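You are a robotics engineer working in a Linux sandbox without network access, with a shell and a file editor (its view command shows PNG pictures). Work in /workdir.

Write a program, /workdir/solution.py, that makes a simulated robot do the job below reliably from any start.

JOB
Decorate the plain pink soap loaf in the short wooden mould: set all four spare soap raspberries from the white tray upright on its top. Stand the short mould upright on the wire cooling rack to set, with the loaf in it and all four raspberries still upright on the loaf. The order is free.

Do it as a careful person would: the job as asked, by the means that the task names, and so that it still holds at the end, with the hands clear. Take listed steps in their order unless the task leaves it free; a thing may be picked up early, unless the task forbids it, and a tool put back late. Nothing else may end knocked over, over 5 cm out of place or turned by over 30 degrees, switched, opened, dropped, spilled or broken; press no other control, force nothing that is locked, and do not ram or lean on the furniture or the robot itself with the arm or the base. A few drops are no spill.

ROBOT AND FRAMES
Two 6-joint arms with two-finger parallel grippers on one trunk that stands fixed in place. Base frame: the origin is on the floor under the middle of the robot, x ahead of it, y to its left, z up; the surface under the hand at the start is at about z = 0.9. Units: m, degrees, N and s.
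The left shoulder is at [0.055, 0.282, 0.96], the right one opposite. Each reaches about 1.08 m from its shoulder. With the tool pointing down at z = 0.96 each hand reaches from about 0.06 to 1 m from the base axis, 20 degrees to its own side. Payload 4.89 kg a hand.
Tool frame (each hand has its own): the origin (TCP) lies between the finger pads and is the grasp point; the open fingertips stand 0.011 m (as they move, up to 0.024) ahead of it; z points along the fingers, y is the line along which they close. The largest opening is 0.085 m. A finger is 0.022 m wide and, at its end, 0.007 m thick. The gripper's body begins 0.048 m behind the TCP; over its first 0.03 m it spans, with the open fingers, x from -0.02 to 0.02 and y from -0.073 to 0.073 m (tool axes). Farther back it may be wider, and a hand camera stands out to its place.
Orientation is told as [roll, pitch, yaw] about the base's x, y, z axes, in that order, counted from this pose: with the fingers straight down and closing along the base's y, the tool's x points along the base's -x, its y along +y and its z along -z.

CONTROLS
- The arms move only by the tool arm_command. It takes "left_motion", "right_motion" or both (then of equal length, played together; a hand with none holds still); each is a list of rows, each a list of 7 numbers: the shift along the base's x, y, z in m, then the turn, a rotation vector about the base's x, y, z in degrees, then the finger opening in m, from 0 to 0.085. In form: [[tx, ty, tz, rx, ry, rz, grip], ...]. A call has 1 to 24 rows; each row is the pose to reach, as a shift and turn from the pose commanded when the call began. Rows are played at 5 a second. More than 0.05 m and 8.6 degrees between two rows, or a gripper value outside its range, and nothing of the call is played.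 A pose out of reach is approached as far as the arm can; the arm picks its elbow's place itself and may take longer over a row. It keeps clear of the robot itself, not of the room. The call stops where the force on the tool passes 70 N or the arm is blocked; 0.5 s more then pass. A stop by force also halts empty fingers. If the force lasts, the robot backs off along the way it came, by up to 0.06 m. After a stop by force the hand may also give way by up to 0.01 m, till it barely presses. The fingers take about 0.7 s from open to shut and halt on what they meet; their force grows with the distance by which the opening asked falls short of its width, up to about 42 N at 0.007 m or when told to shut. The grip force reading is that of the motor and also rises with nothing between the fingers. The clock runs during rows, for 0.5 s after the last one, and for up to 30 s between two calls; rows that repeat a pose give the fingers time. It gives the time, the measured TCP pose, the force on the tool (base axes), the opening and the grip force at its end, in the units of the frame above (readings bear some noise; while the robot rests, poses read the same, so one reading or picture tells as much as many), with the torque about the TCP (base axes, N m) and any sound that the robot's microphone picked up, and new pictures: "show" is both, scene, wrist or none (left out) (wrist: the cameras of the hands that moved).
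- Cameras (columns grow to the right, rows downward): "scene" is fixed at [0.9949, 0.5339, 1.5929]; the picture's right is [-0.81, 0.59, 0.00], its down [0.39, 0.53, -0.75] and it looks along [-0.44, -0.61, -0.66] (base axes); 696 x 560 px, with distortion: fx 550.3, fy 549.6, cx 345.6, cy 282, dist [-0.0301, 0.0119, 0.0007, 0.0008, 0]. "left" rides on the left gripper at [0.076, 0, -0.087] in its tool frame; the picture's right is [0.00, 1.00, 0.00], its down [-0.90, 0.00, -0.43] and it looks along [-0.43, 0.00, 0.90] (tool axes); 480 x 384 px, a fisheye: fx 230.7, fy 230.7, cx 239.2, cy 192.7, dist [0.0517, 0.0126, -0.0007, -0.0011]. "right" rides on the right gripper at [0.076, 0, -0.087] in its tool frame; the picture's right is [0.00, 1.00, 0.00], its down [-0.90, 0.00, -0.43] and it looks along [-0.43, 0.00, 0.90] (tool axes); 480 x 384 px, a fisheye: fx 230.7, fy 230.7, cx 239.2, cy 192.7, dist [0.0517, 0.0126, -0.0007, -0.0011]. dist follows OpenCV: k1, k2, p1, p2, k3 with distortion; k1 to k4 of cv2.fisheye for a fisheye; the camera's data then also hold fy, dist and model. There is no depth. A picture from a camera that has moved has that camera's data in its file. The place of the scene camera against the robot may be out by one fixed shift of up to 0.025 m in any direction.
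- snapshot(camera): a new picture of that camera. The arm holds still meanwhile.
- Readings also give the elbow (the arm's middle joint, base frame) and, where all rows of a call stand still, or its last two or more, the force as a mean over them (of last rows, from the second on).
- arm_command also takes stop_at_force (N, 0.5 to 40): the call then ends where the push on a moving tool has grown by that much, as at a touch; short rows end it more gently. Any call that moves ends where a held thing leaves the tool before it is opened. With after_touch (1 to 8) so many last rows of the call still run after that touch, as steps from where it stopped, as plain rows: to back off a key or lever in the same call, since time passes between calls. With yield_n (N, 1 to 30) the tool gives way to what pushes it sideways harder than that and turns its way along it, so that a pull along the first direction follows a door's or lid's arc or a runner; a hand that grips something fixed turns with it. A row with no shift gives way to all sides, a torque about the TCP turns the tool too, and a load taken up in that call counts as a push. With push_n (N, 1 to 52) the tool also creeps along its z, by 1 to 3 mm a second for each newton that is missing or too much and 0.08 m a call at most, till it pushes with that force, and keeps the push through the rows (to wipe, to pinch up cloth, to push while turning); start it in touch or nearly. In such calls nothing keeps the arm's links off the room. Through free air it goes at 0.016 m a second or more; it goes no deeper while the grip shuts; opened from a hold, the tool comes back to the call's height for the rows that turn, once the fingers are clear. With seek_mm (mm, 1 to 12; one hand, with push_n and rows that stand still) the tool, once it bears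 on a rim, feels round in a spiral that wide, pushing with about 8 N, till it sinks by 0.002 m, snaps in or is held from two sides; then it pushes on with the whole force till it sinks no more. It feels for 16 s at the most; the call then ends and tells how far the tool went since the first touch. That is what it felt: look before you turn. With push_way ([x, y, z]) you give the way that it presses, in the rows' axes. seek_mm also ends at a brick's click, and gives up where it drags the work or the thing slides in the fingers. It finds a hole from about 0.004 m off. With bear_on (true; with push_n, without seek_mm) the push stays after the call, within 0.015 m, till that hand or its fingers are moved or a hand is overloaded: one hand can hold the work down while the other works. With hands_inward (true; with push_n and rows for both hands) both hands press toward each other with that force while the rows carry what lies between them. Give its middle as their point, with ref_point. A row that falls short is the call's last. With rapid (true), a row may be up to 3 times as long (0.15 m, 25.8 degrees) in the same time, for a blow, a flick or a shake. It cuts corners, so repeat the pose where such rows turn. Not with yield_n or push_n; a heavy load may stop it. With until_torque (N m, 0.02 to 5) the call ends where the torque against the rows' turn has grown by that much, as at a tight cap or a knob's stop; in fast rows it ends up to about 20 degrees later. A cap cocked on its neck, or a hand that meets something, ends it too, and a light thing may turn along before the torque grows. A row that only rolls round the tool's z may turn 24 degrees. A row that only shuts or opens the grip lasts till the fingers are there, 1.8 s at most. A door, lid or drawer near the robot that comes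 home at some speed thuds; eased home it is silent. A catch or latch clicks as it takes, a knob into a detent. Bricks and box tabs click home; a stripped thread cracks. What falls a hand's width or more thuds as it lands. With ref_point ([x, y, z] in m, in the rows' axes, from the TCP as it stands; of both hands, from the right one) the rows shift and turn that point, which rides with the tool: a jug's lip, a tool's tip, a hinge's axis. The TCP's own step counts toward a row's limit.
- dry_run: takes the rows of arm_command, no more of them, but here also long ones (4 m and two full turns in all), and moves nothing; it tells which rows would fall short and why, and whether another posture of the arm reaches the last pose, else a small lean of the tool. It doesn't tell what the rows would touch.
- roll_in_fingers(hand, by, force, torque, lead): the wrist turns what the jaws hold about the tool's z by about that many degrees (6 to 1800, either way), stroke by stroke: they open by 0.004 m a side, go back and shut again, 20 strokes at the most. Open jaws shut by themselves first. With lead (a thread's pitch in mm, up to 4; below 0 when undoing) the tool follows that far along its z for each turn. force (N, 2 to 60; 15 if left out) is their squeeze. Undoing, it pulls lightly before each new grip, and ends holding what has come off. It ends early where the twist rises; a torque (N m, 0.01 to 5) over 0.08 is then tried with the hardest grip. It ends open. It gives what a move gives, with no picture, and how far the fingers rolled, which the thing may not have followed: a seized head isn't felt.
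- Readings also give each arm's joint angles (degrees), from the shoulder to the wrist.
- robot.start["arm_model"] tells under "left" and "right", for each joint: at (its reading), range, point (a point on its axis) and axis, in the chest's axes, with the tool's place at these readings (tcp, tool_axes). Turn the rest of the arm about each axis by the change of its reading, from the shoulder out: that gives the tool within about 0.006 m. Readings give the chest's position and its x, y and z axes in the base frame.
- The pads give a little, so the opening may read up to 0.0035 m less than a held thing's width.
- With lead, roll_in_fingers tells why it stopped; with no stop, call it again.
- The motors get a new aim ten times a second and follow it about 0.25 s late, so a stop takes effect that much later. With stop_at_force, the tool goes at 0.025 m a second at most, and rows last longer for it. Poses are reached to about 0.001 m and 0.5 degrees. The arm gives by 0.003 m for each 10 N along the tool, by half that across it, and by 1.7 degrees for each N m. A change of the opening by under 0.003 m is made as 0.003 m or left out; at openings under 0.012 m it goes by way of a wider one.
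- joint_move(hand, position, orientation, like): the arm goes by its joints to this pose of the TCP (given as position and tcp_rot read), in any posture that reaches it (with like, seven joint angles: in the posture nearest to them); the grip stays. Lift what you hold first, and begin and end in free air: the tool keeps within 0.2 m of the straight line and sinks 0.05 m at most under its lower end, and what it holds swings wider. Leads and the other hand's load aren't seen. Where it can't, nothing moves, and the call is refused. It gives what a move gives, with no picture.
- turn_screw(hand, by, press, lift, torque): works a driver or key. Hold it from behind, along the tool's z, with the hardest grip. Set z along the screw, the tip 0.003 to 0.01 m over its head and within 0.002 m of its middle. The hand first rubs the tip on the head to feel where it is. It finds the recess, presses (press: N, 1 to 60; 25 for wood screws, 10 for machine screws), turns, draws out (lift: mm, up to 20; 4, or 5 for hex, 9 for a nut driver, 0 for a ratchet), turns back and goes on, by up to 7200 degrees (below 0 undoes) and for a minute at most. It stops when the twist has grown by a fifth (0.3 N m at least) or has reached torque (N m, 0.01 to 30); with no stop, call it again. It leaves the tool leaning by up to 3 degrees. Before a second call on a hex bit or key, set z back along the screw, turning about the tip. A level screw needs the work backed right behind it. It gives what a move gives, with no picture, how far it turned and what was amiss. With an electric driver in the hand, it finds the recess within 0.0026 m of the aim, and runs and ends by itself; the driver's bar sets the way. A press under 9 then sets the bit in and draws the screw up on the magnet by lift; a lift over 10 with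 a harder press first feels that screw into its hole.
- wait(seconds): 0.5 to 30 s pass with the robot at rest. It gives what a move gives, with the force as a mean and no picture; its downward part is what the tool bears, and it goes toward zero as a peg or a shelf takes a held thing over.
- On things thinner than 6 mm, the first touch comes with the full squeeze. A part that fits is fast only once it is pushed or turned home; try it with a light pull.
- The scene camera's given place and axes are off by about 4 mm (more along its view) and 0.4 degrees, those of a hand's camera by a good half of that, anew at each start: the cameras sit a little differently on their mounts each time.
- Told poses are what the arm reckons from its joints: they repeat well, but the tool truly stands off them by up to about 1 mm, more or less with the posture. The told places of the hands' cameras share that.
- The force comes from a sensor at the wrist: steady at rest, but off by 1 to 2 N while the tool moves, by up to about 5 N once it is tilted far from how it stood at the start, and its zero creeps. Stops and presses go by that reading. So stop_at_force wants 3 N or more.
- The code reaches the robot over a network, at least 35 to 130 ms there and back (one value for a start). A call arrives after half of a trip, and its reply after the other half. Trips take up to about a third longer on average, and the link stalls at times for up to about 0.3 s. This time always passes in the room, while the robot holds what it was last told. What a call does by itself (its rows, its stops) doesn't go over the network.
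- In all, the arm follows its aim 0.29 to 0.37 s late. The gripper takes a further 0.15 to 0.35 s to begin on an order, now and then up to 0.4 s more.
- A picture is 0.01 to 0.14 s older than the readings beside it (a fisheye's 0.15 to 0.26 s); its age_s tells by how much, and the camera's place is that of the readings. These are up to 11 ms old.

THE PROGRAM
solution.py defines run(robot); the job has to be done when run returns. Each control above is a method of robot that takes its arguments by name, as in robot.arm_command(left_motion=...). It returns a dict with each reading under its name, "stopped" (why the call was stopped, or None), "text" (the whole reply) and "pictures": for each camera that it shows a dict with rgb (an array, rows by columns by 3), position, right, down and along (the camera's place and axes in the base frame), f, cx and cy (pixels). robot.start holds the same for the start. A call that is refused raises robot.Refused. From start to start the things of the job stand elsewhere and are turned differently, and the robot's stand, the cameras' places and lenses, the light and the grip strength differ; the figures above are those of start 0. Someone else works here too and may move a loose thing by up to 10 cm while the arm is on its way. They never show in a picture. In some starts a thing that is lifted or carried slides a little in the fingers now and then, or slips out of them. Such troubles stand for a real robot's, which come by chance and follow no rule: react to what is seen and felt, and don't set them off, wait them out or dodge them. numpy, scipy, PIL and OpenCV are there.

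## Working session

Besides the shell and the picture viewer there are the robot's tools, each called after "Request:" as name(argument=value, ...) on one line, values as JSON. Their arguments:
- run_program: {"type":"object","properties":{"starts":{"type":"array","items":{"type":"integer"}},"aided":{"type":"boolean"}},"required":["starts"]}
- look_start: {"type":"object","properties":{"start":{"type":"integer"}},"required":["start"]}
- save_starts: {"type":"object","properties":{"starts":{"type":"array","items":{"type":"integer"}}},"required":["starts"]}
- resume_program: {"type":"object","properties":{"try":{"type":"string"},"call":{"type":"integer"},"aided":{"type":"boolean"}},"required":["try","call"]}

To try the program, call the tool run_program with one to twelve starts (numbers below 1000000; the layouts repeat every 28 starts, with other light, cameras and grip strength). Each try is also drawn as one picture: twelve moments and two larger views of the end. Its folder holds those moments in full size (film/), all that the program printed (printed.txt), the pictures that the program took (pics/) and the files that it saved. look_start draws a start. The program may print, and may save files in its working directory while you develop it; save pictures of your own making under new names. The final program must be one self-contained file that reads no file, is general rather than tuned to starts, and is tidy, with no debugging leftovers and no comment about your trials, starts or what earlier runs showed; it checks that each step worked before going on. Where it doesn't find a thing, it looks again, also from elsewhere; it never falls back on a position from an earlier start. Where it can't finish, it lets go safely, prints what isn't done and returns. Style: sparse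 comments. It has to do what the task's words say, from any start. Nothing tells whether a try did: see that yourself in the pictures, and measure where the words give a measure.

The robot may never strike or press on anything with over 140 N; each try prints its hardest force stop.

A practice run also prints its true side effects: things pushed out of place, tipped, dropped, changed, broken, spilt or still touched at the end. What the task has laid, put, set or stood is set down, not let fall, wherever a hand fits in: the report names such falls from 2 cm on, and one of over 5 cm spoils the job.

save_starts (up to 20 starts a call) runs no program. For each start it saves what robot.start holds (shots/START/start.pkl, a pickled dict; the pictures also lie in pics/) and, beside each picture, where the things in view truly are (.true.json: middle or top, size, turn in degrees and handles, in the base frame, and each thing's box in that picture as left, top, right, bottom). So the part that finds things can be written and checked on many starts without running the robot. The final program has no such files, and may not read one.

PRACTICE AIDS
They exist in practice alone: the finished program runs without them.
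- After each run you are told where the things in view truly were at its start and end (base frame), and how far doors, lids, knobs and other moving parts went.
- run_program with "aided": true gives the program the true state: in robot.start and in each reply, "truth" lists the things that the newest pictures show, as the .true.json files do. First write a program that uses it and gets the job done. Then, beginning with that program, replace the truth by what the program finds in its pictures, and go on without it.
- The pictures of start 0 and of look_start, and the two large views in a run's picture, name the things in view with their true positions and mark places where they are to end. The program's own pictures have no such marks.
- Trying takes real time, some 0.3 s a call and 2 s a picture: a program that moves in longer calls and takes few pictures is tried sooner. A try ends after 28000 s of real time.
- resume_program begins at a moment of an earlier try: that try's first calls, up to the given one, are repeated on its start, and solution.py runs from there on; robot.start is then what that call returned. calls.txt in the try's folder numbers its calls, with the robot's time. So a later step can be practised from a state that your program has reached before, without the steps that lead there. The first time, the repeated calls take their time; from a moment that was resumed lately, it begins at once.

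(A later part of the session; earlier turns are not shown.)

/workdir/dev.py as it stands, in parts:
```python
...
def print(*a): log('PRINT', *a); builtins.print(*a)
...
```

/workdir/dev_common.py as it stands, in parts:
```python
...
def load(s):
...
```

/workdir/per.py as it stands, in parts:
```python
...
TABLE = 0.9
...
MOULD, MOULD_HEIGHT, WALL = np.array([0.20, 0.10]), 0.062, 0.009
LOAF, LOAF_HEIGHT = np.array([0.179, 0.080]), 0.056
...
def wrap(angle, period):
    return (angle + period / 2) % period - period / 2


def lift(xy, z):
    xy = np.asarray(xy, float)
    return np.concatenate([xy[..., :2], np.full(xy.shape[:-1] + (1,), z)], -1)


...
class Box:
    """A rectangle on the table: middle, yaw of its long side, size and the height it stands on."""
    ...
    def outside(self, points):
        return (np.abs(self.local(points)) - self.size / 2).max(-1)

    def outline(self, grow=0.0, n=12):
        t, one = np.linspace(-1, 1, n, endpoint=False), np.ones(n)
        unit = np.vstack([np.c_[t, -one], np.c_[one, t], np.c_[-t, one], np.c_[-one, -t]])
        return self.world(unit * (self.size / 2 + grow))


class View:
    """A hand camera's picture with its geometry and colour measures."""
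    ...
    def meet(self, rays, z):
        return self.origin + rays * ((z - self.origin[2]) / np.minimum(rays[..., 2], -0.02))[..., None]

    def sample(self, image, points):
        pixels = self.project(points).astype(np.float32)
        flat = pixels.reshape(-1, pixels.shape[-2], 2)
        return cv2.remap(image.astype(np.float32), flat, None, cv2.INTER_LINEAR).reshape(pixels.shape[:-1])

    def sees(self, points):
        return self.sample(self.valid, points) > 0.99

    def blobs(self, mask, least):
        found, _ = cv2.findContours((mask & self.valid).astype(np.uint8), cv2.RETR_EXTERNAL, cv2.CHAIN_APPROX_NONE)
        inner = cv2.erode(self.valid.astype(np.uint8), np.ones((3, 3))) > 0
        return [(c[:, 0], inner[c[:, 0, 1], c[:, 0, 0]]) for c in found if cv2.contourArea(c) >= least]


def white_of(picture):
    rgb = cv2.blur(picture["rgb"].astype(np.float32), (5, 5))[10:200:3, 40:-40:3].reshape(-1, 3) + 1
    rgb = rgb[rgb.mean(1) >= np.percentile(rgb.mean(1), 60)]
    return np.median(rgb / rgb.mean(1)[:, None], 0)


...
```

```bash
cd /workdir && cat dev.py build.sh && ls runs | tail -20 && ls runs/010_start0 | head -80
```

```text
# ---- development hooks ----
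import builtins, json as _json
_LOG = open('log.txt', 'w', buffering=1)
def log(*a): builtins.print(*a, file=_LOG)
np.set_printoptions(precision=4, suppress=True, linewidth=200)
class Spy:
    def __init__(s, robot):
        s.r = robot; s.start = robot.start; s.Refused = robot.Refused; s.n = 0; s.truth = robot.start.get('truth')
    def __getattr__(s, name):
        def call(**kw):
            import sys
            f = sys._getframe(1); who = []
            while f and len(who) < 12:
                who.append(f.f_code.co_name); f = f.f_back
            who = [w for w in who if w not in ('play', 'call', 'run', '<listcomp>', '<genexpr>', '<module>', '<dictcomp>', 'work', 'real_run')][:3]
            r = getattr(s.r, name)(**kw); s.n += 1
            if r.get('truth'): s.truth = r['truth']
            if name == 'dry_run': log(s.n, 'dry', r['text'][:150])
            elif name == 'snapshot':
                log(s.n, 'snap', kw['camera'], '<'.join(who))
                if r.get('truth'): _json.dump(r['truth'], open(f'truth_{s.n:03d}.json', 'w'))
                import pickle; pickle.dump(r['pictures'][kw['camera']], open(f'k{s.n:03d}_{kw["camera"]}.pkl', 'wb'))
            else:
                extra = [l for l in r['text'].split('\n') if not l.startswith(('left', 'right', 'time', 'chest', 'truth'))]
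                for h in HANDS:
                    if h + '_motion' in kw or name == 'wait':
                        log(s.n, f"t={r['time']:.1f}", '<'.join(who), h[0], r[h + '_position'], r[h + '_tcp_rot'], 'F', r[h + '_force'], 'w', r[h + '_grip_width'], extra or '')
            return r
        return call
real_run = run
def _wrap(name, show):
    f = globals()[name]
    def g(*a, **k):
        r = f(*a, **k); log('   ', name, show(r, a)); return r
    globals()[name] = g
_bx = lambda r, a: r and f"{r.xy} yaw {r.yaw:.1f} z {r.z:.4f} {getattr(r,'seen',getattr(r,'rating',0)):.2f}"
for _n in ('find_mould', 'find_rack', 'find_tray'): _wrap(_n, _bx)
_wrap('calibrate', lambda r, a: (r, [len(g) for g in a[0]])); _wrap('mould_is_there', lambda r, a: r)
_wrap('find_berries', lambda r, a: [(s.point.round(4).tolist(), round(s.radius*1000,1)) for s in r])
_fb = fit_berry
def fit_berry(spots):
    c = []; b = _fb(spots, c); log('    fit', len(spots), b.point, b.tilt, round(b.heading), np.round(c, 2)); return b
def print(*a): log('PRINT', *a); builtins.print(*a)
def run(robot):
    real_run(Spy(robot))
cd /workdir; cat per.py mot.py job.py dev.py $@ > solution.py; python -c "import solution"; rm -f log.txt
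004_start7
005_start14
006_start0
006_start1
006_start2
006_start3
007_start0
007_start1
007_start2
007_start3
008_start10
008_start15
008_start18
008_start21
008_start4
008_start8
009_start14
009_start7
010_start0
010_start21
calls.txt
film
film.png
k002_left.pkl
k003_right.pkl
k005_left.pkl
k006_right.pkl
k012_left.pkl
k014_left.pkl
k016_left.pkl
k021_left.pkl
k023_left.pkl
k025_left.pkl
k043_left.pkl
k044_right.pkl
k049_left.pkl
k051_left.pkl
k053_left.pkl
k067_left.pkl
k068_right.pkl
k070_left.pkl
k073_left.pkl
k075_left.pkl
k079_left.pkl
k082_left.pkl
k087_left.pkl
k092_left.pkl
k094_left.pkl
k098_left.pkl
k110_left.pkl
k117_left.pkl
k119_left.pkl
k123_left.pkl
k135_left.pkl
k142_left.pkl
k144_left.pkl
k148_left.pkl
k159_left.pkl
k166_left.pkl
k168_left.pkl
k172_left.pkl
k183_left.pkl
k190_left.pkl
k194_left.pkl
k197_left.pkl
log.txt
pics
printed.txt
solution.py
truth_002.json
truth_003.json
truth_005.json
truth_006.json
truth_012.json
truth_014.json
truth_016.json
truth_021.json
truth_023.json
truth_025.json
truth_043.json
truth_044.json
truth_049.json
truth_051.json
truth_053.json
truth_067.json
truth_068.json
truth_070.json
truth_073.json
truth_075.json
truth_079.json
truth_082.json
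truth_087.json
truth_092.json
truth_094.json
truth_098.json
truth_110.json
truth_117.json
truth_119.json
truth_123.json
truth_135.json
```

```bash
cd /workdir && cut -c1-230 runs/010_start0/log.txt | sed -n 1,112p
```

```text
    find_rack [ 0.3562 -0.2872] yaw 83.5 z 0.9180 0.77
1 t=3.1 move<travel<survey l [0.7202, 0.17, 1.2004] [0.3, -20.0, 0.0] F [-0.7, -0.3, 0.0] w 0.0853 
1 t=3.1 move<travel<survey r [0.4318, -0.2958, 1.253] [0.0, 0.1, -6.2] F [0.2, 0.2, -0.2] w 0.0853 
2 snap left look<survey<step
3 snap right look<survey<step
    find_rack [ 0.3522 -0.2868] yaw 83.5 z 0.9180 1.00
    find_mould None
    find_mould None
4 t=5.9 move<travel<survey l [0.6196, 0.3505, 1.1997] [-0.3, -19.8, 0.1] F [-0.1, -0.5, 0.1] w 0.0853 
4 t=5.9 move<travel<survey r [0.428, -0.2955, 1.253] [0.1, 0.1, -6.7] F [0.0, -0.5, -0.3] w 0.0853 
5 snap left look<survey<step
6 snap right look<survey<step
    find_rack [ 0.3522 -0.2868] yaw 83.5 z 0.9180 1.00
    find_mould [0.9082 0.174 ] yaw 4.9 z 0.8938 0.58
    find_mould None
7 dry right hand would fall short: row 10, 11, 12 (row 10: joint 3 at its end (1 is at the shoulder); short by 0.012 m and 0.0 degrees; no clear posture rea
8 dry every row is in reach
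9 dry every row is in reach
10 t=11.8 move<travel<come_beside l [0.89, 0.2716, 1.0584] [0.0, 42.5, 91.4] F [-0.8, -0.4, 0.0] w 0.0853 
11 t=13.3 move<travel<come_beside l [0.9004, 0.2691, 1.0522] [-0.1, 45.0, 95.0] F [-0.4, -0.2, -0.5] w 0.0853 
12 snap left look<come_beside<move_mould
    find_mould [0.9052 0.1792] yaw 4.0 z 0.9048 0.90
13 t=16.9 move<come_beside<move_mould l [0.8988, 0.2748, 0.9884] [0.0, 45.1, 94.0] F [0.0, -0.4, 0.1] w 0.0853 
14 snap left look<come_beside<move_mould
    find_mould [0.905  0.1791] yaw 4.1 z 0.9033 1.00
15 t=19.7 move<come_beside<move_mould l [0.8982, 0.2749, 0.9429] [0.0, 45.1, 94.0] F [-0.1, -0.7, 0.1] w 0.0853 
16 snap left look<come_beside<move_mould
    find_mould [0.9049 0.1794] yaw 4.0 z 0.9033 1.00
17 t=24.2 move<move_mould<step l [0.9035, 0.1932, 0.9434] [0.0, 45.1, 94.0] F [0.1, 1.9, -0.2] w 0.0853 
18 t=25.9 move<leave_mould<move_mould l [0.9019, 0.227, 0.9432] [0.0, 45.1, 94.0] F [0.2, -1.2, -0.7] w 0.0853 
19 t=27.9 move<leave_mould<move_mould l [0.9018, 0.2273, 1.0531] [0.0, 45.0, 94.0] F [0.1, -0.6, -0.9] w 0.0853 
20 t=33.5 move<travel<come_beside l [0.8897, 0.2241, 1.0529] [-13.9, 44.2, 84.2] F [0.2, -0.1, -0.2] w 0.0853 
20 t=33.5 move<travel<come_beside r [0.9028, 0.0335, 1.053] [13.6, 43.9, -76.4] F [2.3, 0.0, -0.8] w 0.0853 
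21 snap left look<come_beside<move_mould
    find_mould [0.9082 0.1277] yaw 3.9 z 0.9047 0.94
22 t=37.1 move<come_beside<move_mould l [0.8893, 0.2225, 0.9883] [-13.9, 44.2, 84.2] F [-0.1, -0.4, 0.2] w 0.0853 
22 t=37.1 move<come_beside<move_mould r [0.9026, 0.0318, 0.9881] [14.2, 44.3, -76.0] F [2.3, -0.3, 0.0] w 0.0853 
23 snap left look<come_beside<move_mould
    find_mould [0.9083 0.1277] yaw 3.9 z 0.9038 1.00
24 t=39.9 move<come_beside<move_mould l [0.8899, 0.222, 0.9428] [-14.2, 43.8, 84.0] F [0.1, -0.7, 0.4] w 0.0853 
24 t=39.9 move<come_beside<move_mould r [0.9022, 0.0316, 0.9426] [14.2, 44.3, -76.0] F [2.0, 0.0, 0.4] w 0.0853 
25 snap left look<come_beside<move_mould
    find_mould [0.9081 0.128 ] yaw 3.9 z 0.9030 1.00
26 t=42.3 move<move_mould<step l [0.8921, 0.1917, 0.9427] [-13.7, 44.0, 84.2] F [-0.1, 7.2, -0.9] w 0.0853 
26 t=42.3 move<move_mould<step r [0.9016, 0.0618, 0.9432] [13.5, 43.8, -76.8] F [2.2, -8.1, -0.1] w 0.0853 
27 t=43.4 move<move_mould<step l [0.893, 0.1917, 0.9426] [-13.7, 43.9, 84.3] F [-1.4, 17.8, -0.5] w 0.0856 
27 t=43.4 move<move_mould<step r [0.9025, 0.062, 0.9437] [13.5, 43.6, -76.9] F [0.9, -18.9, -0.9] w 0.0856 
28 t=44.5 move<move_mould<step l [0.8931, 0.1917, 0.9426] [-13.7, 43.8, 84.3] F [0.0, 21.4, -0.7] w 0.0856 
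28 t=44.5 move<move_mould<step r [0.9028, 0.0621, 0.9437] [13.5, 43.6, -76.9] F [0.7, -23.4, -0.6] w 0.0856 
29 t=46.8 move_mould<step<_run_code l [0.8934, 0.1918, 0.9867] [-13.4, 43.7, 84.7] F [0.9, 22.6, -4.8] w 0.0856 
29 t=46.8 move_mould<step<_run_code r [0.9036, 0.0622, 0.9851] [13.1, 43.4, -77.0] F [1.6, -23.6, -5.2] w 0.0856 
30 t=52.3 move_mould<step<_run_code l [0.604, 0.1914, 0.9872] [-13.5, 43.6, 84.6] F [-0.1, 30.8, -4.8] w 0.0856 
30 t=52.3 move_mould<step<_run_code r [0.614, 0.0624, 0.9866] [13.2, 43.3, -77.1] F [3.4, -30.7, -5.2] w 0.0856 
31 t=56.1 move_mould<step<_run_code l [0.4758, 0.1917, 0.9876] [-13.4, 43.6, 84.6] F [-0.1, 33.2, -4.0] w 0.0856 
31 t=56.1 move_mould<step<_run_code r [0.4857, 0.0624, 0.987] [13.1, 43.3, -77.2] F [3.0, -34.2, -4.9] w 0.0856 
32 t=61.6 move_mould<step<_run_code l [0.3936, -0.0749, 0.9853] [-13.3, 43.5, 78.2] F [1.5, 37.9, -6.5] w 0.0856 
32 t=61.6 move_mould<step<_run_code r [0.3874, -0.204, 0.9894] [13.9, 43.4, -83.2] F [1.6, -38.2, -2.7] w 0.0856 
33 t=65.8 move_mould<step<_run_code l [0.35, -0.221, 0.9853] [-13.6, 43.6, 74.5] F [6.7, 36.3, -6.5] w 0.0856 ['the right upper arm leant on something, up to 7 N']
33 t=65.8 move_mould<step<_run_code r [0.336, -0.3496, 0.991] [14.1, 42.9, -86.7] F [1.8, -34.1, -3.0] w 0.086 ['the right upper arm leant on something, up to 7 N']
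34 t=67.7 move_mould<step<_run_code l [0.3502, -0.2209, 0.9646] [-13.0, 43.7, 75.2] F [7.1, 32.4, -6.3] w 0.0856 ['the right upper arm leant on something, up to 12 N']
34 t=67.7 move_mould<step<_run_code r [0.3351, -0.3492, 0.9709] [14.1, 43.2, -86.7] F [-0.6, -32.6, 0.3] w 0.0863 ['the right upper arm leant on something, up to 12 N']
35 t=68.8 move<set_mould_down<move_mould l [0.3503, -0.2214, 0.9624] [-13.0, 43.7, 75.2] F [6.8, 33.4, -5.7] w 0.0856 ['the right upper arm leant on something, up to 7 N']
35 t=68.8 move<set_mould_down<move_mould r [0.335, -0.3497, 0.9677] [14.1, 43.3, -86.8] F [-0.7, -32.6, 0.1] w 0.0863 ['the right upper arm leant on something, up to 7 N']
36 t=69.8 move<set_mould_down<move_mould l [0.35, -0.2212, 0.9612] [-13.6, 43.9, 74.8] F [5.9, 32.8, -1.3] w 0.086 ['the right upper arm leant on something, up to 4 N']
36 t=69.8 move<set_mould_down<move_mould r [0.335, -0.3495, 0.9675] [14.6, 43.1, -86.3] F [-0.7, -32.5, 0.4] w 0.0863 ['the right upper arm leant on something, up to 4 N']
37 t=70.7 move<set_mould_down<move_mould l [0.3501, -0.221, 0.9603] [-14.2, 44.1, 74.5] F [5.5, 33.3, 2.1] w 0.086 ['the right upper arm leant on something, up to 4 N']
37 t=70.7 move<set_mould_down<move_mould r [0.335, -0.3494, 0.9674] [15.1, 43.0, -85.9] F [-1.0, -32.2, 0.1] w 0.0863 ['the right upper arm leant on something, up to 4 N']
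38 t=71.6 move<leave_mould<set_mould_down l [0.3502, -0.2191, 0.9605] [-14.2, 44.1, 74.1] F [6.3, 22.3, 1.9] w 0.0856 ['the right upper arm leant on something, up to 4 N']
38 t=71.6 move<leave_mould<set_mould_down r [0.3348, -0.3478, 0.9671] [14.8, 43.2, -86.2] F [-0.5, -26.9, -0.6] w 0.0863 ['the right upper arm leant on something, up to 4 N']
PRINT Trouble: the left hand fell short of its goal
39 t=73.2 move<travel<recover l [0.3499, -0.2184, 1.0356] [-13.6, 43.8, 74.5] F [3.3, 24.1, -6.5] w 0.0856 ['the right upper arm leant on something, up to 8 N']
39 t=73.2 move<travel<recover r [0.3344, -0.3471, 1.0394] [13.7, 43.3, -87.2] F [-1.0, -24.1, -3.8] w 0.0863 ['the right upper arm leant on something, up to 8 N']
40 t=74.3 move<travel<recover l [0.3501, -0.2195, 1.0406] [-14.3, 44.1, 73.9] F [3.1, 24.6, -5.0] w 0.0856 
40 t=74.3 move<travel<recover r [0.3348, -0.348, 1.0395] [14.7, 43.3, -86.2] F [-1.5, -25.3, -4.7] w 0.0863 
41 t=75.9 move<travel<survey l [0.376, -0.1961, 1.0557] [-12.7, 39.8, 68.8] F [-0.2, -0.6, -0.3] w 0.0853 ['stopped in row 5 (right hand): the held thing left the tool; the commanded pose is now the measured one']
41 t=75.9 move<travel<survey r [0.3426, -0.3359, 1.0559] [12.9, 40.6, -80.9] F [1.6, 0.0, 0.2] w 0.0853 ['stopped in row 5 (right hand): the held thing left the tool; the commanded pose is now the measured one']
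PRINT Trouble: a move stopped: stopped in row 5 (right hand): the held thing left the tool; the commanded pose is now the measured one
42 t=81.4 move<travel<survey l [0.7203, 0.17, 1.1998] [-0.1, -19.9, -0.1] F [-0.8, -0.6, -0.1] w 0.0853 
42 t=81.4 move<travel<survey r [0.4271, -0.2956, 1.2524] [-0.1, -0.1, -6.4] F [-0.9, -0.8, -0.5] w 0.0853 
43 snap left look<survey<step
44 snap right look<survey<step
    find_rack [ 0.376 -0.298] yaw -90.0 z 0.9180 1.00
    find_mould None
    find_mould [ 0.388  -0.2732] yaw -9.1 z 0.9131 1.00
45 dry every row is in reach
46 dry every row is in reach
47 t=87.2 move<travel<come_beside l [0.3924, -0.1747, 1.0717] [-13.4, 43.5, 71.3] F [0.7, -0.1, -0.5] w 0.0853 
47 t=87.2 move<travel<come_beside r [0.3622, -0.3654, 1.0722] [14.0, 44.1, -89.0] F [2.0, -0.3, 1.0] w 0.0853 
48 t=88.3 move<travel<come_beside l [0.3915, -0.1773, 1.071] [-14.0, 44.3, 70.8] F [0.0, 0.0, -0.4] w 0.0853 
48 t=88.3 move<travel<come_beside r [0.3606, -0.3654, 1.0712] [14.0, 44.1, -89.5] F [1.9, -0.9, 0.5] w 0.0853 
49 snap left look<come_beside<move_mould
    find_mould [ 0.3877 -0.2744] yaw -9.2 z 0.9230 0.92
50 t=92.0 move<come_beside<move_mould l [0.3913, -0.1778, 1.0056] [-14.0, 44.3, 70.8] F [0.5, 0.0, 0.0] w 0.0853 
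50 t=92.0 move<come_beside<move_mould r [0.3601, -0.3669, 1.0061] [14.0, 44.1, -89.4] F [2.5, -0.8, 0.6] w 0.0853 
51 snap left look<come_beside<move_mould
    find_mould [ 0.3875 -0.2741] yaw -9.2 z 0.9219 1.00
52 t=94.8 move<come_beside<move_mould l [0.3906, -0.1783, 0.9613] [-14.2, 43.9, 71.1] F [0.2, -0.4, -0.4] w 0.0853 
52 t=94.8 move<come_beside<move_mould r [0.3609, -0.3665, 0.9611] [14.0, 44.2, -88.9] F [2.2, -0.9, 0.4] w 0.0853 
53 snap left look<come_beside<move_mould
    find_mould [ 0.388  -0.2734] yaw -9.0 z 0.9217 1.00
54 t=97.1 move<move_mould<step l [0.3866, -0.2073, 0.9612] [-13.8, 44.2, 71.2] F [1.9, 10.5, -0.8] w 0.0856 
54 t=97.1 move<move_mould<step r [0.3664, -0.336, 0.9609] [13.8, 43.9, -89.5] F [0.3, -13.4, -2.5] w 0.0856 
55 t=98.3 move<move_mould<step l [0.3876, -0.2074, 0.9614] [-13.8, 44.0, 71.3] F [3.6, 27.5, -0.8] w 0.0856 
55 t=98.3 move<move_mould<step r [0.3672, -0.3355, 0.9615] [13.8, 43.6, -89.5] F [-2.0, -29.6, -3.0] w 0.0856 
56 t=100.4 move_mould<step<_run_code l [0.3882, -0.2067, 0.9852] [-13.5, 43.8, 71.5] F [3.6, 28.2, -6.6] w 0.0856 
56 t=100.4 move_mould<step<_run_code r [0.3672, -0.3351, 0.9884] [13.7, 43.6, -89.6] F [-0.8, -29.0, -3.5] w 0.0856 
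57 t=102.1 move_mould<step<_run_code l [0.3794, -0.2071, 0.9857] [-13.5, 43.8, 71.5] F [4.3, 27.5, -6.0] w 0.0856 
57 t=102.1 move_mould<step<_run_code r [0.3581, -0.3351, 0.989] [13.7, 43.6, -89.6] F [-0.9, -28.4, -3.5] w 0.0856 
58 t=105.0 move_mould<step<_run_code l [0.3657, -0.2331, 0.9845] [-13.1, 43.7, 80.9] F [0.2, 28.1, -6.0] w 0.0856 
58 t=105.0 move_mould<step<_run_code r [0.365, -0.363, 0.9885] [13.6, 43.4, -80.6] F [2.4, -26.9, -4.1] w 0.0856 
59 t=107.0 move_mould<step<_run_code l [0.3661, -0.2333, 0.965] [-13.1, 43.8, 80.8] F [-0.5, 27.1, -5.7] w 0.0856 
59 t=107.0 move_mould<step<_run_code r [0.3647, -0.3633, 0.9694] [13.7, 43.4, -80.6] F [2.3, -26.9, -3.5] w 0.0856 
```

View /workdir/runs/010_start0/film.png

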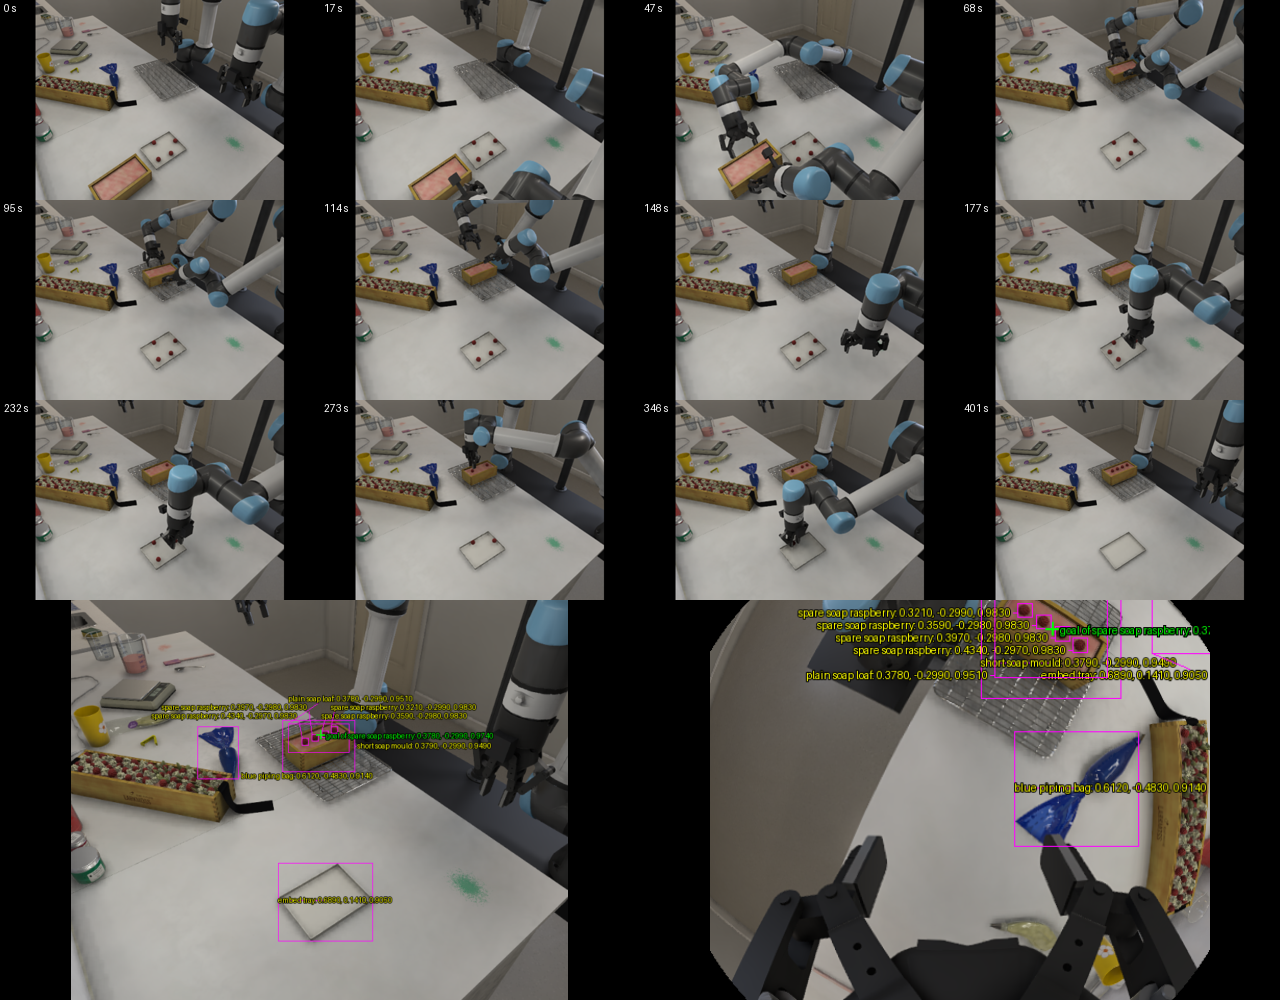

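```bash
cd /workdir && cut -c1-200 runs/010_start0/log.txt | sed -n 113,250p | grep -v "^[0-9]* t=.* r \["
```

```text
60 t=108.1 move<set_mould_down<move_mould l [0.3658, -0.2334, 0.962] [-13.1, 43.8, 80.8] F [-0.2, 26.0, -5.1] w 0.0856 
61 t=109.2 move<set_mould_down<move_mould l [0.366, -0.2336, 0.961] [-13.7, 43.9, 80.3] F [-0.9, 26.9, -1.4] w 0.0856 
62 t=110.3 move<set_mould_down<move_mould l [0.3657, -0.2338, 0.9609] [-13.9, 44.2, 80.2] F [-0.1, 24.6, 3.7] w 0.0856 
63 t=112.0 move<leave_mould<set_mould_down l [0.3643, -0.2065, 0.9589] [-13.8, 44.3, 80.2] F [0.3, -1.2, -0.6] w 0.0853 
64 t=114.0 move<leave_mould<set_mould_down l [0.3643, -0.2063, 1.0695] [-13.8, 44.3, 80.2] F [0.4, 0.0, -0.8] w 0.0853 
65 t=119.6 move<travel<survey l [0.7143, 0.1641, 1.197] [-0.2, -19.0, 1.4] F [-0.9, -0.3, 0.1] w 0.0853 
66 t=121.0 move<travel<survey l [0.7197, 0.1696, 1.2003] [-0.1, -19.7, 0.3] F [-0.8, -0.4, -0.1] w 0.0853 
67 snap left look<survey<step
68 snap right look<survey<step
    find_rack [ 0.38  -0.298] yaw -90.0 z 0.9180 1.00
    find_mould None
    find_mould [ 0.3776 -0.2978] yaw -0.0 z 0.9178 1.00
69 t=126.5 move<travel<read_loaf l [0.3778, -0.2217, 1.0402] [0.1, -0.2, 89.8] F [0.0, 0.7, 0.1] w 0.0853 
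70 snap left look<read_loaf<step
    find_mould [ 0.3779 -0.2999] yaw -0.2 z 0.9196 1.00
    find_berries []
71 dry every row is in reach
72 t=131.3 move<travel<loose_spots l [0.6736, 0.1742, 1.1195] [-0.4, 0.1, 45.0] F [-0.8, -0.3, 0.1] w 0.0853 
73 snap left look<loose_spots<tray_guesses
    find_berries [([0.6148, 0.1372, 0.9055], np.float64(9.6)), ([0.6982, 0.0879, 0.9055], np.float64(9.4)), ([0.6718, 0.1764, 0.9055], np.float64(9.2)), ([0.7326, 0.1679, 0.9055], np.float64(9.2))]
74 t=134.6 move<travel<read_tray l [0.6738, 0.2079, 1.0401] [0.2, 0.1, 89.9] F [-0.3, -0.1, 0.7] w 0.0853 
75 snap left look<read_tray<step
    find_tray [0.684  0.1383] yaw -0.2 z 0.9000 0.89
    find_berries [([0.6988, 0.0885, 0.9075], np.float64(9.8)), ([0.6158, 0.1378, 0.9075], np.float64(9.9)), ([0.6729, 0.177, 0.9075], np.float64(9.6)), ([0.7332, 0.1687, 0.9075], np.float64(9.5))]
76 dry every row is in reach
77 t=140.7 move<travel<examine l [0.8453, 0.2285, 1.0402] [0.1, -0.1, -23.8] F [-0.6, 0.4, -0.6] w 0.0853 
78 t=143.2 move<travel<examine l [0.8771, 0.2326, 1.04] [0.0, -0.1, -44.9] F [-0.7, 0.0, 0.2] w 0.0853 
79 snap left look<examine<read_tray
    find_berries [([0.7287, 0.1703, 0.9075], np.float64(9.4)), ([0.6678, 0.1781, 0.9075], np.float64(9.5)), ([0.6945, 0.0896, 0.9075], np.float64(9.7)), ([0.6101, 0.1384, 0.9075], np.float64(9.8))]
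80 dry every row is in reach
81 t=148.4 move<travel<examine l [0.5902, 0.3398, 1.0406] [0.2, 0.0, 44.8] F [0.4, -0.1, -0.4] w 0.0853 
82 snap left look<examine<read_tray
    find_berries [([0.616, 0.1353, 0.9075], np.float64(9.5)), ([0.6728, 0.1747, 0.9075], np.float64(9.5)), ([0.6991, 0.0857, 0.9075], np.float64(9.7)), ([0.7334, 0.1663, 0.9075], np.float64(9.4))]
    calibrate (array([-0.0003, -0.0003,  0.0027,  0.0046, -0.0044,  0.001 ]), [3, 3, 3, 3])
    fit 3 [0.6983 0.0908 0.9105] 0 0 [1.85 3.61 2.99 4.28]
    fit 3 [0.6159 0.1395 0.9105] 0 0 [0.92 3.51 2.07 2.91]
    fit 3 [0.6722 0.1785 0.9105] 0 0 [0.93 3.94 2.68 2.71]
    fit 3 [0.732  0.1704 0.9105] 0 0 [0.92 4.46 2.7  3.63]
    find_tray [0.6843 0.1402] yaw 0.0 z 0.9000 0.90
83 dry every row is in reach
84 t=154.8 move<travel<hover l [0.6596, 0.2034, 1.0398] [0.0, -0.1, -69.0] F [-0.3, 0.2, -0.1] w 0.0281 
85 t=157.4 move<travel<hover l [0.672, 0.1788, 1.0394] [-0.2, 0.2, -89.8] F [-0.5, 0.5, 0.1] w 0.0281 
86 t=159.3 move<travel<hover l [0.6727, 0.1786, 0.9664] [0.1, -0.1, -90.2] F [-0.3, 0.1, 0.5] w 0.0281 
87 snap left look<hover<pick
    find_berries [([0.7315, 0.1712, 0.9075], np.float64(9.6))]
PRINT Trouble: the raspberry has moved
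88 t=160.9 move<travel<recover l [0.6723, 0.1787, 1.0398] [0.1, -0.1, -90.2] F [-0.2, 0.2, -0.5] w 0.0281 
89 t=162.0 move<travel<recover l [0.6724, 0.1786, 1.0398] [0.1, -0.1, -90.2] F [-0.4, 0.2, -0.2] w 0.0281 
90 t=167.5 move<travel<read_loaf l [0.4941, -0.0655, 1.0405] [0.0, 0.1, 19.0] F [-0.2, 0.5, 0.1] w 0.0281 
91 t=172.0 move<travel<read_loaf l [0.3783, -0.2242, 1.0397] [0.0, -0.3, 89.8] F [0.0, 0.7, -0.1] w 0.0281 
92 snap left look<read_loaf<step
    find_mould [ 0.3777 -0.2982] yaw 0.0 z 0.9168 1.00
    find_berries []
93 t=177.2 move<travel<read_tray l [0.6849, 0.2163, 1.0403] [-0.3, 0.3, 89.8] F [-0.5, -0.2, -0.5] w 0.0281 
94 snap left look<read_tray<step
    find_tray [0.6854 0.1401] yaw -0.2 z 0.9000 0.89
    find_berries [([0.6987, 0.0912, 0.9075], np.float64(9.8)), ([0.741, 0.1209, 0.9075], np.float64(9.4)), ([0.6165, 0.1395, 0.9075], np.float64(9.8)), ([0.7324, 0.1703, 0.9075], np.float64(9.2))]
    fit 1 [0.6987 0.0909 0.9105] 0 0 [ 0.63  2.15 99.   99.  ]
    fit 1 [0.7412 0.1207 0.9105] 0 0 [ 0.45  2.02 99.   99.  ]
    fit 1 [0.6162 0.1395 0.9105] 0 0 [ 0.34  1.3  99.   99.  ]
    fit 1 [0.7327 0.1705 0.9105] 0 0 [ 0.59  2.27 99.   99.  ]
    find_tray [0.6854 0.1401] yaw -0.2 z 0.9000 0.89
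95 dry every row is in reach
96 t=182.9 move<travel<hover l [0.7409, 0.1211, 1.0396] [0.4, 0.0, 14.9] F [-0.7, 0.6, -0.3] w 0.0281 
97 t=184.9 move<travel<hover l [0.7407, 0.1205, 0.9666] [0.0, -0.3, 15.0] F [-0.3, -0.1, 0.5] w 0.0281 
98 snap left look<hover<pick
    find_berries [([0.6156, 0.1391, 0.9075], np.float64(9.9)), ([0.6977, 0.0908, 0.9075], np.float64(9.8)), ([0.74, 0.1201, 0.9075], np.float64(9.6)), ([0.7314, 0.17, 0.9075], np.float64(9.6))]
99 t=188.1 touch<come_down<pick l [0.7407, 0.1197, 0.9308] [-0.2, 0.0, 14.6] F [-0.2, 0.3, 0.7] w 0.0281 
100 t=191.9 touch<come_down<pick l [0.7401, 0.1202, 0.9255] [0.2, 0.3, 14.6] F [0.0, 0.4, 1.3] w 0.0281 ["stopped in row 14 (left hand): the force on the tool changed by as much as was asked; the comm
101 t=193.1 move<pick<step l [0.7399, 0.1202, 0.9255] [-0.2, 0.0, 14.6] F [-0.1, 0.1, 0.3] w 0.0281 
102 t=195.0 fingers<pick<step l [0.7398, 0.1201, 0.9263] [-0.2, 0.0, 14.6] F [-0.2, 0.1, 0.1] w 0.0188 
103 t=196.7 move<pick<step l [0.7398, 0.1201, 0.956] [-0.2, 0.0, 14.6] F [-0.5, 0.0, -0.3] w 0.0188 
104 t=197.8 move<carry<place l [0.7398, 0.1203, 0.9699] [-0.2, 0.0, 14.6] F [-0.3, 0.1, -0.6] w 0.0188 
105 t=203.3 move<carry<place l [0.44, -0.1775, 0.9702] [-0.3, -0.2, 4.5] F [-0.1, 0.5, 0.3] w 0.0188 
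106 t=204.7 move<carry<place l [0.4357, -0.1828, 0.97] [0.0, 0.2, 4.0] F [-0.3, 0.4, -0.3] w 0.0188 
107 t=206.4 move<carry<place l [0.4348, -0.1829, 1.028] [0.0, 0.2, 4.0] F [0.1, 0.0, -0.7] w 0.0188 
108 t=209.3 move<carry<place l [0.3188, -0.2981, 1.0283] [0.1, -0.3, 0.0] F [0.0, 0.3, 0.3] w 0.0188 
109 t=210.4 move<carry<place l [0.3189, -0.2981, 1.0284] [0.1, -0.3, 0.0] F [-0.1, 0.4, 0.2] w 0.0188 
110 snap left look<place<step
    mould_is_there True
111 t=213.1 touch<come_down<put l [0.3195, -0.2988, 1.0032] [0.0, 0.1, 0.0] F [-0.1, 0.0, 0.4] w 0.0188 
112 t=216.4 touch<come_down<put l [0.3199, -0.2984, 0.9987] [0.0, 0.1, 0.0] F [0.3, 0.6, 1.2] w 0.0184 ["stopped in row 14 (left hand): the force on the tool changed by as much as was asked; the comma
113 t=218.4 fingers<let_go<put l [0.3199, -0.2984, 0.9987] [0.0, 0.1, 0.0] F [-0.2, 0.5, 0.2] w 0.03 
114 t=220.2 move<let_go<put l [0.3195, -0.2982, 1.0282] [0.0, 0.1, 0.0] F [-0.4, 0.2, -0.8] w 0.03 
115 t=221.3 move<travel<read_loaf l [0.3194, -0.2981, 1.04] [0.0, 0.1, 0.0] F [-0.7, 0.4, -0.7] w 0.03 
116 t=226.4 move<travel<read_loaf l [0.378, -0.2226, 1.0405] [-0.1, 0.2, 90.1] F [-0.7, -0.1, 0.1] w 0.03 
117 snap left look<read_loaf<step
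    find_mould [ 0.3776 -0.2979] yaw -0.1 z 0.9168 1.00
    find_berries [([0.3209, -0.2976, 0.9795], np.float64(10.0))]
    fit 1 [ 0.3205 -0.2976  0.9825] 0 0 [ 0.93  1.52 99.   99.  ]
118 t=231.7 move<travel<read_tray l [0.6855, 0.2162, 1.0399] [0.1, -0.2, 89.5] F [-0.7, -0.2, 0.1] w 0.03 
119 snap left look<read_tray<step
    find_tray [0.6848 0.1402] yaw 0.0 z 0.9000 0.90
    find_berries [([0.6987, 0.0911, 0.9075], np.float64(9.8)), ([0.6166, 0.1393, 0.9075], np.float64(9.7)), ([0.7325, 0.1702, 0.9075], np.float64(9.3))]
    fit 1 [0.6988 0.0908 0.9105] 0 0 [ 0.7   2.07 99.   99.  ]
    fit 1 [0.6163 0.1393 0.9105] 0 0 [ 0.25  1.45 99.   99.  ]
    fit 1 [0.7328 0.1703 0.9105] 0 0 [ 0.49  1.94 99.   99.  ]
    find_tray [0.6848 0.1402] yaw 0.0 z 0.9000 0.90
120 dry every row is in reach
121 t=236.0 move<travel<hover l [0.7329, 0.1701, 1.0402] [0.0, 0.4, 45.3] F [-0.5, 0.1, -0.1] w 0.0272 
122 t=237.9 move<travel<hover l [0.7331, 0.1705, 0.9658] [0.1, -0.1, 44.8] F [0.1, 0.1, 0.5] w 0.0272 
123 snap left look<hover<pick
    find_berries [([0.6981, 0.0909, 0.9075], np.float64(9.7)), ([0.6161, 0.1391, 0.9075], np.float64(9.9)), ([0.7315, 0.1696, 0.9075], np.float64(9.5))]
124 t=241.1 touch<come_down<pick l [0.7316, 0.1693, 0.9304] [0.1, -0.1, 44.8] F [-0.2, 0.1, 0.3] w 0.0272 
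125 t=244.4 touch<come_down<pick l [0.7316, 0.1699, 0.9255] [-0.2, -0.1, 45.2] F [-0.3, 0.3, 2.8] w 0.0272 
126 t=245.6 move<pick<step l [0.7316, 0.1699, 0.9255] [-0.2, -0.1, 45.2] F [-0.1, 0.5, 0.9] w 0.0272 
127 t=247.5 fingers<pick<step l [0.7315, 0.1699, 0.9259] [-0.1, -0.1, 45.2] F [-0.6, 0.7, 2.8] w 0.0172 
128 t=249.2 move<pick<step l [0.7315, 0.1698, 0.9551] [-0.1, -0.1, 45.2] F [-0.4, 0.4, -0.7] w 0.0172 
129 t=250.3 move<carry<place l [0.7313, 0.1698, 0.9703] [-0.1, -0.1, 45.2] F [0.0, 0.4, -0.7] w 0.0172 
130 t=255.9 move<carry<place l [0.5093, -0.1784, 0.9701] [0.1, 0.1, 11.3] F [0.0, 0.5, -0.2] w 0.0172 
131 t=257.2 move<carry<place l [0.5054, -0.1857, 0.97] [0.1, 0.1, 10.8] F [-0.1, 0.8, -0.4] w 0.0172 
132 t=258.9 move<carry<place l [0.5053, -0.1848, 1.0279] [-0.1, 0.0, 10.8] F [-0.4, 0.3, -0.6] w 0.0172 
133 t=261.6 move<carry<place l [0.4335, -0.2984, 1.0271] [0.0, 0.0, 0.1] F [-0.1, 0.9, 0.1] w 0.0172 
134 t=262.8 move<carry<place l [0.4334, -0.2984, 1.0284] [0.0, 0.0, 0.2] F [-0.3, 0.8, -0.2] w 0.0172 
135 snap left look<place<step
    mould_is_there True
136 t=265.4 touch<come_down<put l [0.4332, -0.2971, 1.0032] [-0.3, -0.3, -0.3] F [0.0, 0.4, 0.3] w 0.0172 
137 t=269.0 touch<come_down<put l [0.4332, -0.2973, 0.9982] [0.0, 0.1, -0.3] F [-0.4, 0.5, 1.0] w 0.0172 ["stopped in row 15 (left hand): the force on the tool changed by as much as was asked; the com
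138 t=270.9 fingers<let_go<put l [0.4332, -0.2974, 0.9982] [0.0, 0.1, -0.3] F [-0.4, 0.5, 0.4] w 0.03 
139 t=272.7 move<let_go<put l [0.4332, -0.2977, 1.0282] [0.0, 0.1, -0.3] F [-0.5, 0.0, -0.8] w 0.03 
140 t=273.8 move<travel<read_loaf l [0.4331, -0.2976, 1.0397] [0.0, 0.1, -0.3] F [-0.3, 0.6, -0.7] w 0.03 
141 t=278.9 move<travel<read_loaf l [0.3776, -0.222, 1.0401] [0.1, 0.2, 90.0] F [0.1, 0.0, 0.2] w 0.03 
```

```bash
cd /workdir && sed -n 34,43p runs/010_start0/calls.txt | cut -c1-900; cat runs/010_start0/printed.txt; grep -n "leave_mould\|set_mould_down" runs/010_start21/log.txt | cut -c1-300; cat runs/010_start21/printed.txt
```

```text
34 67.7 s arm_command
35 68.8 s arm_command
36 69.8 s arm_command
37 70.7 s arm_command
38 71.6 s arm_command
39 73.2 s arm_command
40 74.3 s arm_command
41 75.9 s arm_command
42 81.4 s arm_command
43 81.4 s snapshot
Trouble: the left hand fell short of its goal
Trouble: a move stopped: stopped in row 5 (right hand): the held thing left the tool; the commanded pose is now the measured one
Trouble: the raspberry has moved
Done: the mould stands on the rack with four raspberries upright on the loaf.
43:22 t=44.4 move<set_mould_down<move_mould l [0.3315, -0.216, 0.9624] [-13.9, 43.6, 94.5] F [-4.1, 31.4, -4.5] w 0.0861 
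44:22 t=44.4 move<set_mould_down<move_mould r [0.3636, -0.3411, 0.9666] [14.1, 43.5, -65.6] F [8.4, -36.0, -0.9] w 0.0861 
45:23 t=45.5 move<set_mould_down<move_mould l [0.3313, -0.2163, 0.9616] [-14.4, 43.8, 93.8] F [-5.1, 31.8, 0.8] w 0.0861 
46:23 t=45.5 move<set_mould_down<move_mould r [0.3638, -0.3412, 0.9636] [14.5, 43.5, -65.5] F [11.2, -36.6, -1.0] w 0.0864 
47:24 t=46.6 move<set_mould_down<move_mould l [0.3308, -0.2168, 0.9609] [-14.4, 44.1, 93.7] F [-7.0, 29.9, 5.2] w 0.0864 
48:24 t=46.6 move<set_mould_down<move_mould r [0.3633, -0.3411, 0.9622] [14.6, 43.6, -65.4] F [11.1, -36.3, 4.7] w 0.0864 
49:25 t=47.9 move<leave_mould<set_mould_down l [0.3252, -0.1934, 0.9593] [-14.3, 44.3, 93.7] F [2.2, -0.5, 0.1] w 0.0853 ['stopped in row 4 (right hand): the held thing left the tool; the commanded pose is now the measured one']
50:25 t=47.9 move<leave_mould<set_mould_down r [0.3684, -0.362, 0.9586] [14.1, 44.3, -65.9] F [2.6, -3.7, 2.0] w 0.0853 ['stopped in row 4 (right hand): the held thing left the tool; the commanded pose is now the measured one']
Trouble: a move stopped: stopped in row 4 (right hand): the held thing left the tool; the commanded pose is now the measured one
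solution.py:326: RuntimeWarning: invalid value encountered in sqrt
  reach = (along * (heights - BERRY_MIDDLE) + np.sqrt(1 - along ** 2) * radii).max(1)
Trouble: the raspberry has moved
Done: the mould stands on the rack with four raspberries upright on the loaf.
```

```bash
cd /workdir && cat mpk.py && python mpk.py pics/m.jpg 1.3 2 runs/010_start0/k002_left.pkl runs/010_start0/k005_left.pkl
```

```text
import sys,pickle,cv2,numpy as np
out,sc,cols=sys.argv[1],float(sys.argv[2]),int(sys.argv[3])
ims=[]
for f in sys.argv[4:]:
    im=pickle.load(open(f,'rb'))['rgb'][:,:,::-1] if f.endswith('pkl') else cv2.imread(f)
    im=cv2.resize(np.ascontiguousarray(im),(int(480*sc),int(384*sc)),interpolation=cv2.INTER_AREA if sc<1 else cv2.INTER_CUBIC)
    cv2.putText(im,'/'.join(f.split('/')[-2:])[:40],(3,12),0,0.4,(0,255,0),1); ims.append(im)
while len(ims)%cols: ims.append(ims[0]*0)
cv2.imwrite(out,np.vstack([np.hstack(ims[i:i+cols]) for i in range(0,len(ims),cols)]),[1,90])
```

View /workdir/pics/m.jpg

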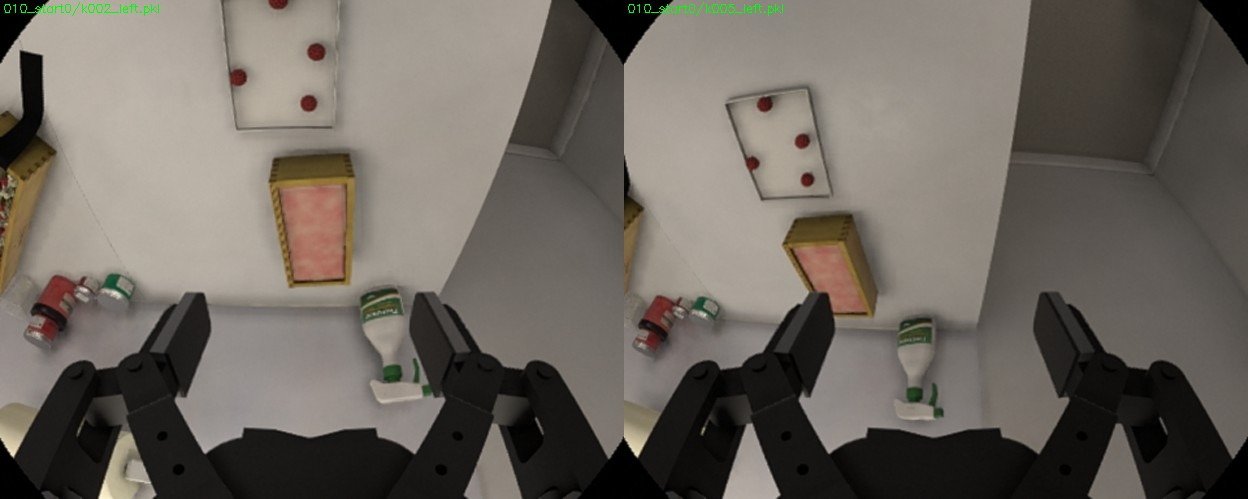

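```bash
cd /workdir && cat dev_common.py dev_data.py && cat > t11.py <<'E'
import pickle, numpy as np, cv2
import per
from per import *
from dev_common import load
st=pickle.load(open('shots/0/start.pkl','rb'))
w=white_of(st['pictures']['left'])
for f in ['runs/010_start0/k002_left.pkl','runs/010_start0/k043_left.pkl','runs/010_start0/k005_left.pkl']:
    view=View(pickle.load(open(f,'rb')),w)
    print(f,view.origin)
    for contour, free in view.blobs((view.red - view.yellow > 0.09) & (view.red > 0.12), 250):
        rays = view.rays(contour)
        middle, sides, yaw = cv2.minAreaRect(view.meet(rays, TABLE + LOAF_HEIGHT)[:, :2].astype(np.float32))
        print(' blob',np.round(middle,3),np.round(sides,3),yaw,free.mean())
        if free.mean() < 0.6 or not (0.1 < max(sides) < 0.27 and 0.05 < min(sides) < 0.13): continue
        rays=rays[free]
        def misfit(p):
            loaf = Box(p[:2], p[3], LOAF).outside(view.meet(rays, p[2] + LOAF_HEIGHT))
            rim = Box(p[:2], p[3], MOULD - 2 * WALL).outside(view.meet(rays, p[2] + MOULD_HEIGHT))
            return np.r_[np.maximum(loaf, rim) + p[4], 0.05 * (p[2] - TABLE), p[4] - 0.001]
        guess = [*middle, TABLE, yaw + 90 * (sides[1] > sides[0]), 0.001]
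        fit = least_squares(misfit, guess, loss="soft_l1", f_scale=0.001, x_scale=[1, 1, 1, 500, 1])
        mould = Box(fit.x[:2], wrap(fit.x[3], 180), MOULD, fit.x[2])
        rim = lift(mould.outline(-WALL / 2), mould.z + MOULD_HEIGHT)
        mould.seen = view.sees(rim).mean()
        wood = (view.sample(view.yellow, rim) > 0.25)[view.sees(rim)].sum() / len(rim)
        print('  fit',fit.x.round(4),mould.seen,wood,np.percentile(np.abs(fit.fun), 70))
E
python t11.py; python - <<'E'
import json
for t in json.load(open('/workdir/runs/010_start0/truth_002.json')): print(t if 'mould' in str(t)[:60] else '',end='')
E
```

```text
import pickle, json, numpy as np, cv2
def load(s):
    st=pickle.load(open(f'shots/{s}/start.pkl','rb'))
    T={}
    for c in ['scene','left','right']:
        for t in json.load(open(f'shots/{s}/pics/000_{c}.true.json'))['things']:
            p=tuple(t.get('centre',t.get('top',[0,0,0])))
            T.setdefault(t['name'],{})[p]=t
    return st,{k:list(v.values()) for k,v in T.items()}
import pickle,glob,json,numpy as np
from dev_common import load
def T2(tr):
    T={}
    for t in tr or []: T.setdefault(t['name'],[]).append(t)
    return T
def sets():
    """yields (name, hand, picture, truth, first picture of that hand)"""
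    for s in range(40):
        st,T=load(s)
        for h in ('left','right'): yield f's{s}',h,st['pictures'][h],T,st['pictures'][h]
    for d in sorted(glob.glob('runs/008_*')):
        s=int(d.split('start')[1]); st,T0=load(s)
        for f in sorted(glob.glob(d+'/k*.pkl')):
            p=pickle.load(open(f,'rb')); h=f[:-4].split('_')[-1]
            T=dict(T0); T.update(T2(p['truth']))
            yield f's{s}:'+f.split('/')[-1][:-4],h,p,T,st['pictures'][h]
runs/010_start0/k002_left.pkl [0.6185 0.1706 1.258 ]
 blob [ 1.043 -0.352] [0.082 0.215] 29.45789337158203 0.6810344827586207
  fit [6.568000e-01 1.843000e-01 1.195900e+00 1.004746e+02 1.000000e-03] 0.0 0.0 1.0931104007530718e-05
 blob [0.897 0.177] [0.162 0.078] 4.273743629455566 0.8177570093457944
  fit [0.8325 0.1771 0.9889 4.0346 0.0132] 0.9375 0.1875 0.0005470406048486129
runs/010_start0/k043_left.pkl [0.6187 0.1715 1.2574]
 blob [ 1.037 -0.351] [0.076 0.208] 22.357967376708984 0.6952380952380952
  fit [6.65400e-01 1.31800e-01 1.19520e+00 9.86471e+01 1.00000e-03] 0.0 0.0 1.2137039921477276e-05
runs/010_start0/k005_left.pkl [0.5182 0.3516 1.2579]
 blob [ 1.036 -0.34 ] [0.078 0.241] 33.850399017333984 0.8
  fit [5.880000e-01 3.074000e-01 1.195800e+00 1.186375e+02 1.000000e-03] 0.0 0.0 1.1425202272741979e-05
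 blob [0.901 0.177] [0.168 0.076] 4.831070423126221 0.6602564102564102
  fit [9.0820e-01 1.7400e-01 8.9380e-01 4.9001e+00 2.3000e-03] 0.5833333333333334 0.5833333333333334 0.0012035130465802063
{'name': 'short soap mould', 'centre': [0.905, 0.18, 0.931], 'size': [0.2, 0.1, 0.062], 'yaw': 4.0, 'tilt': 0, 'foot_top_z': [0.9, 0.962]}
```

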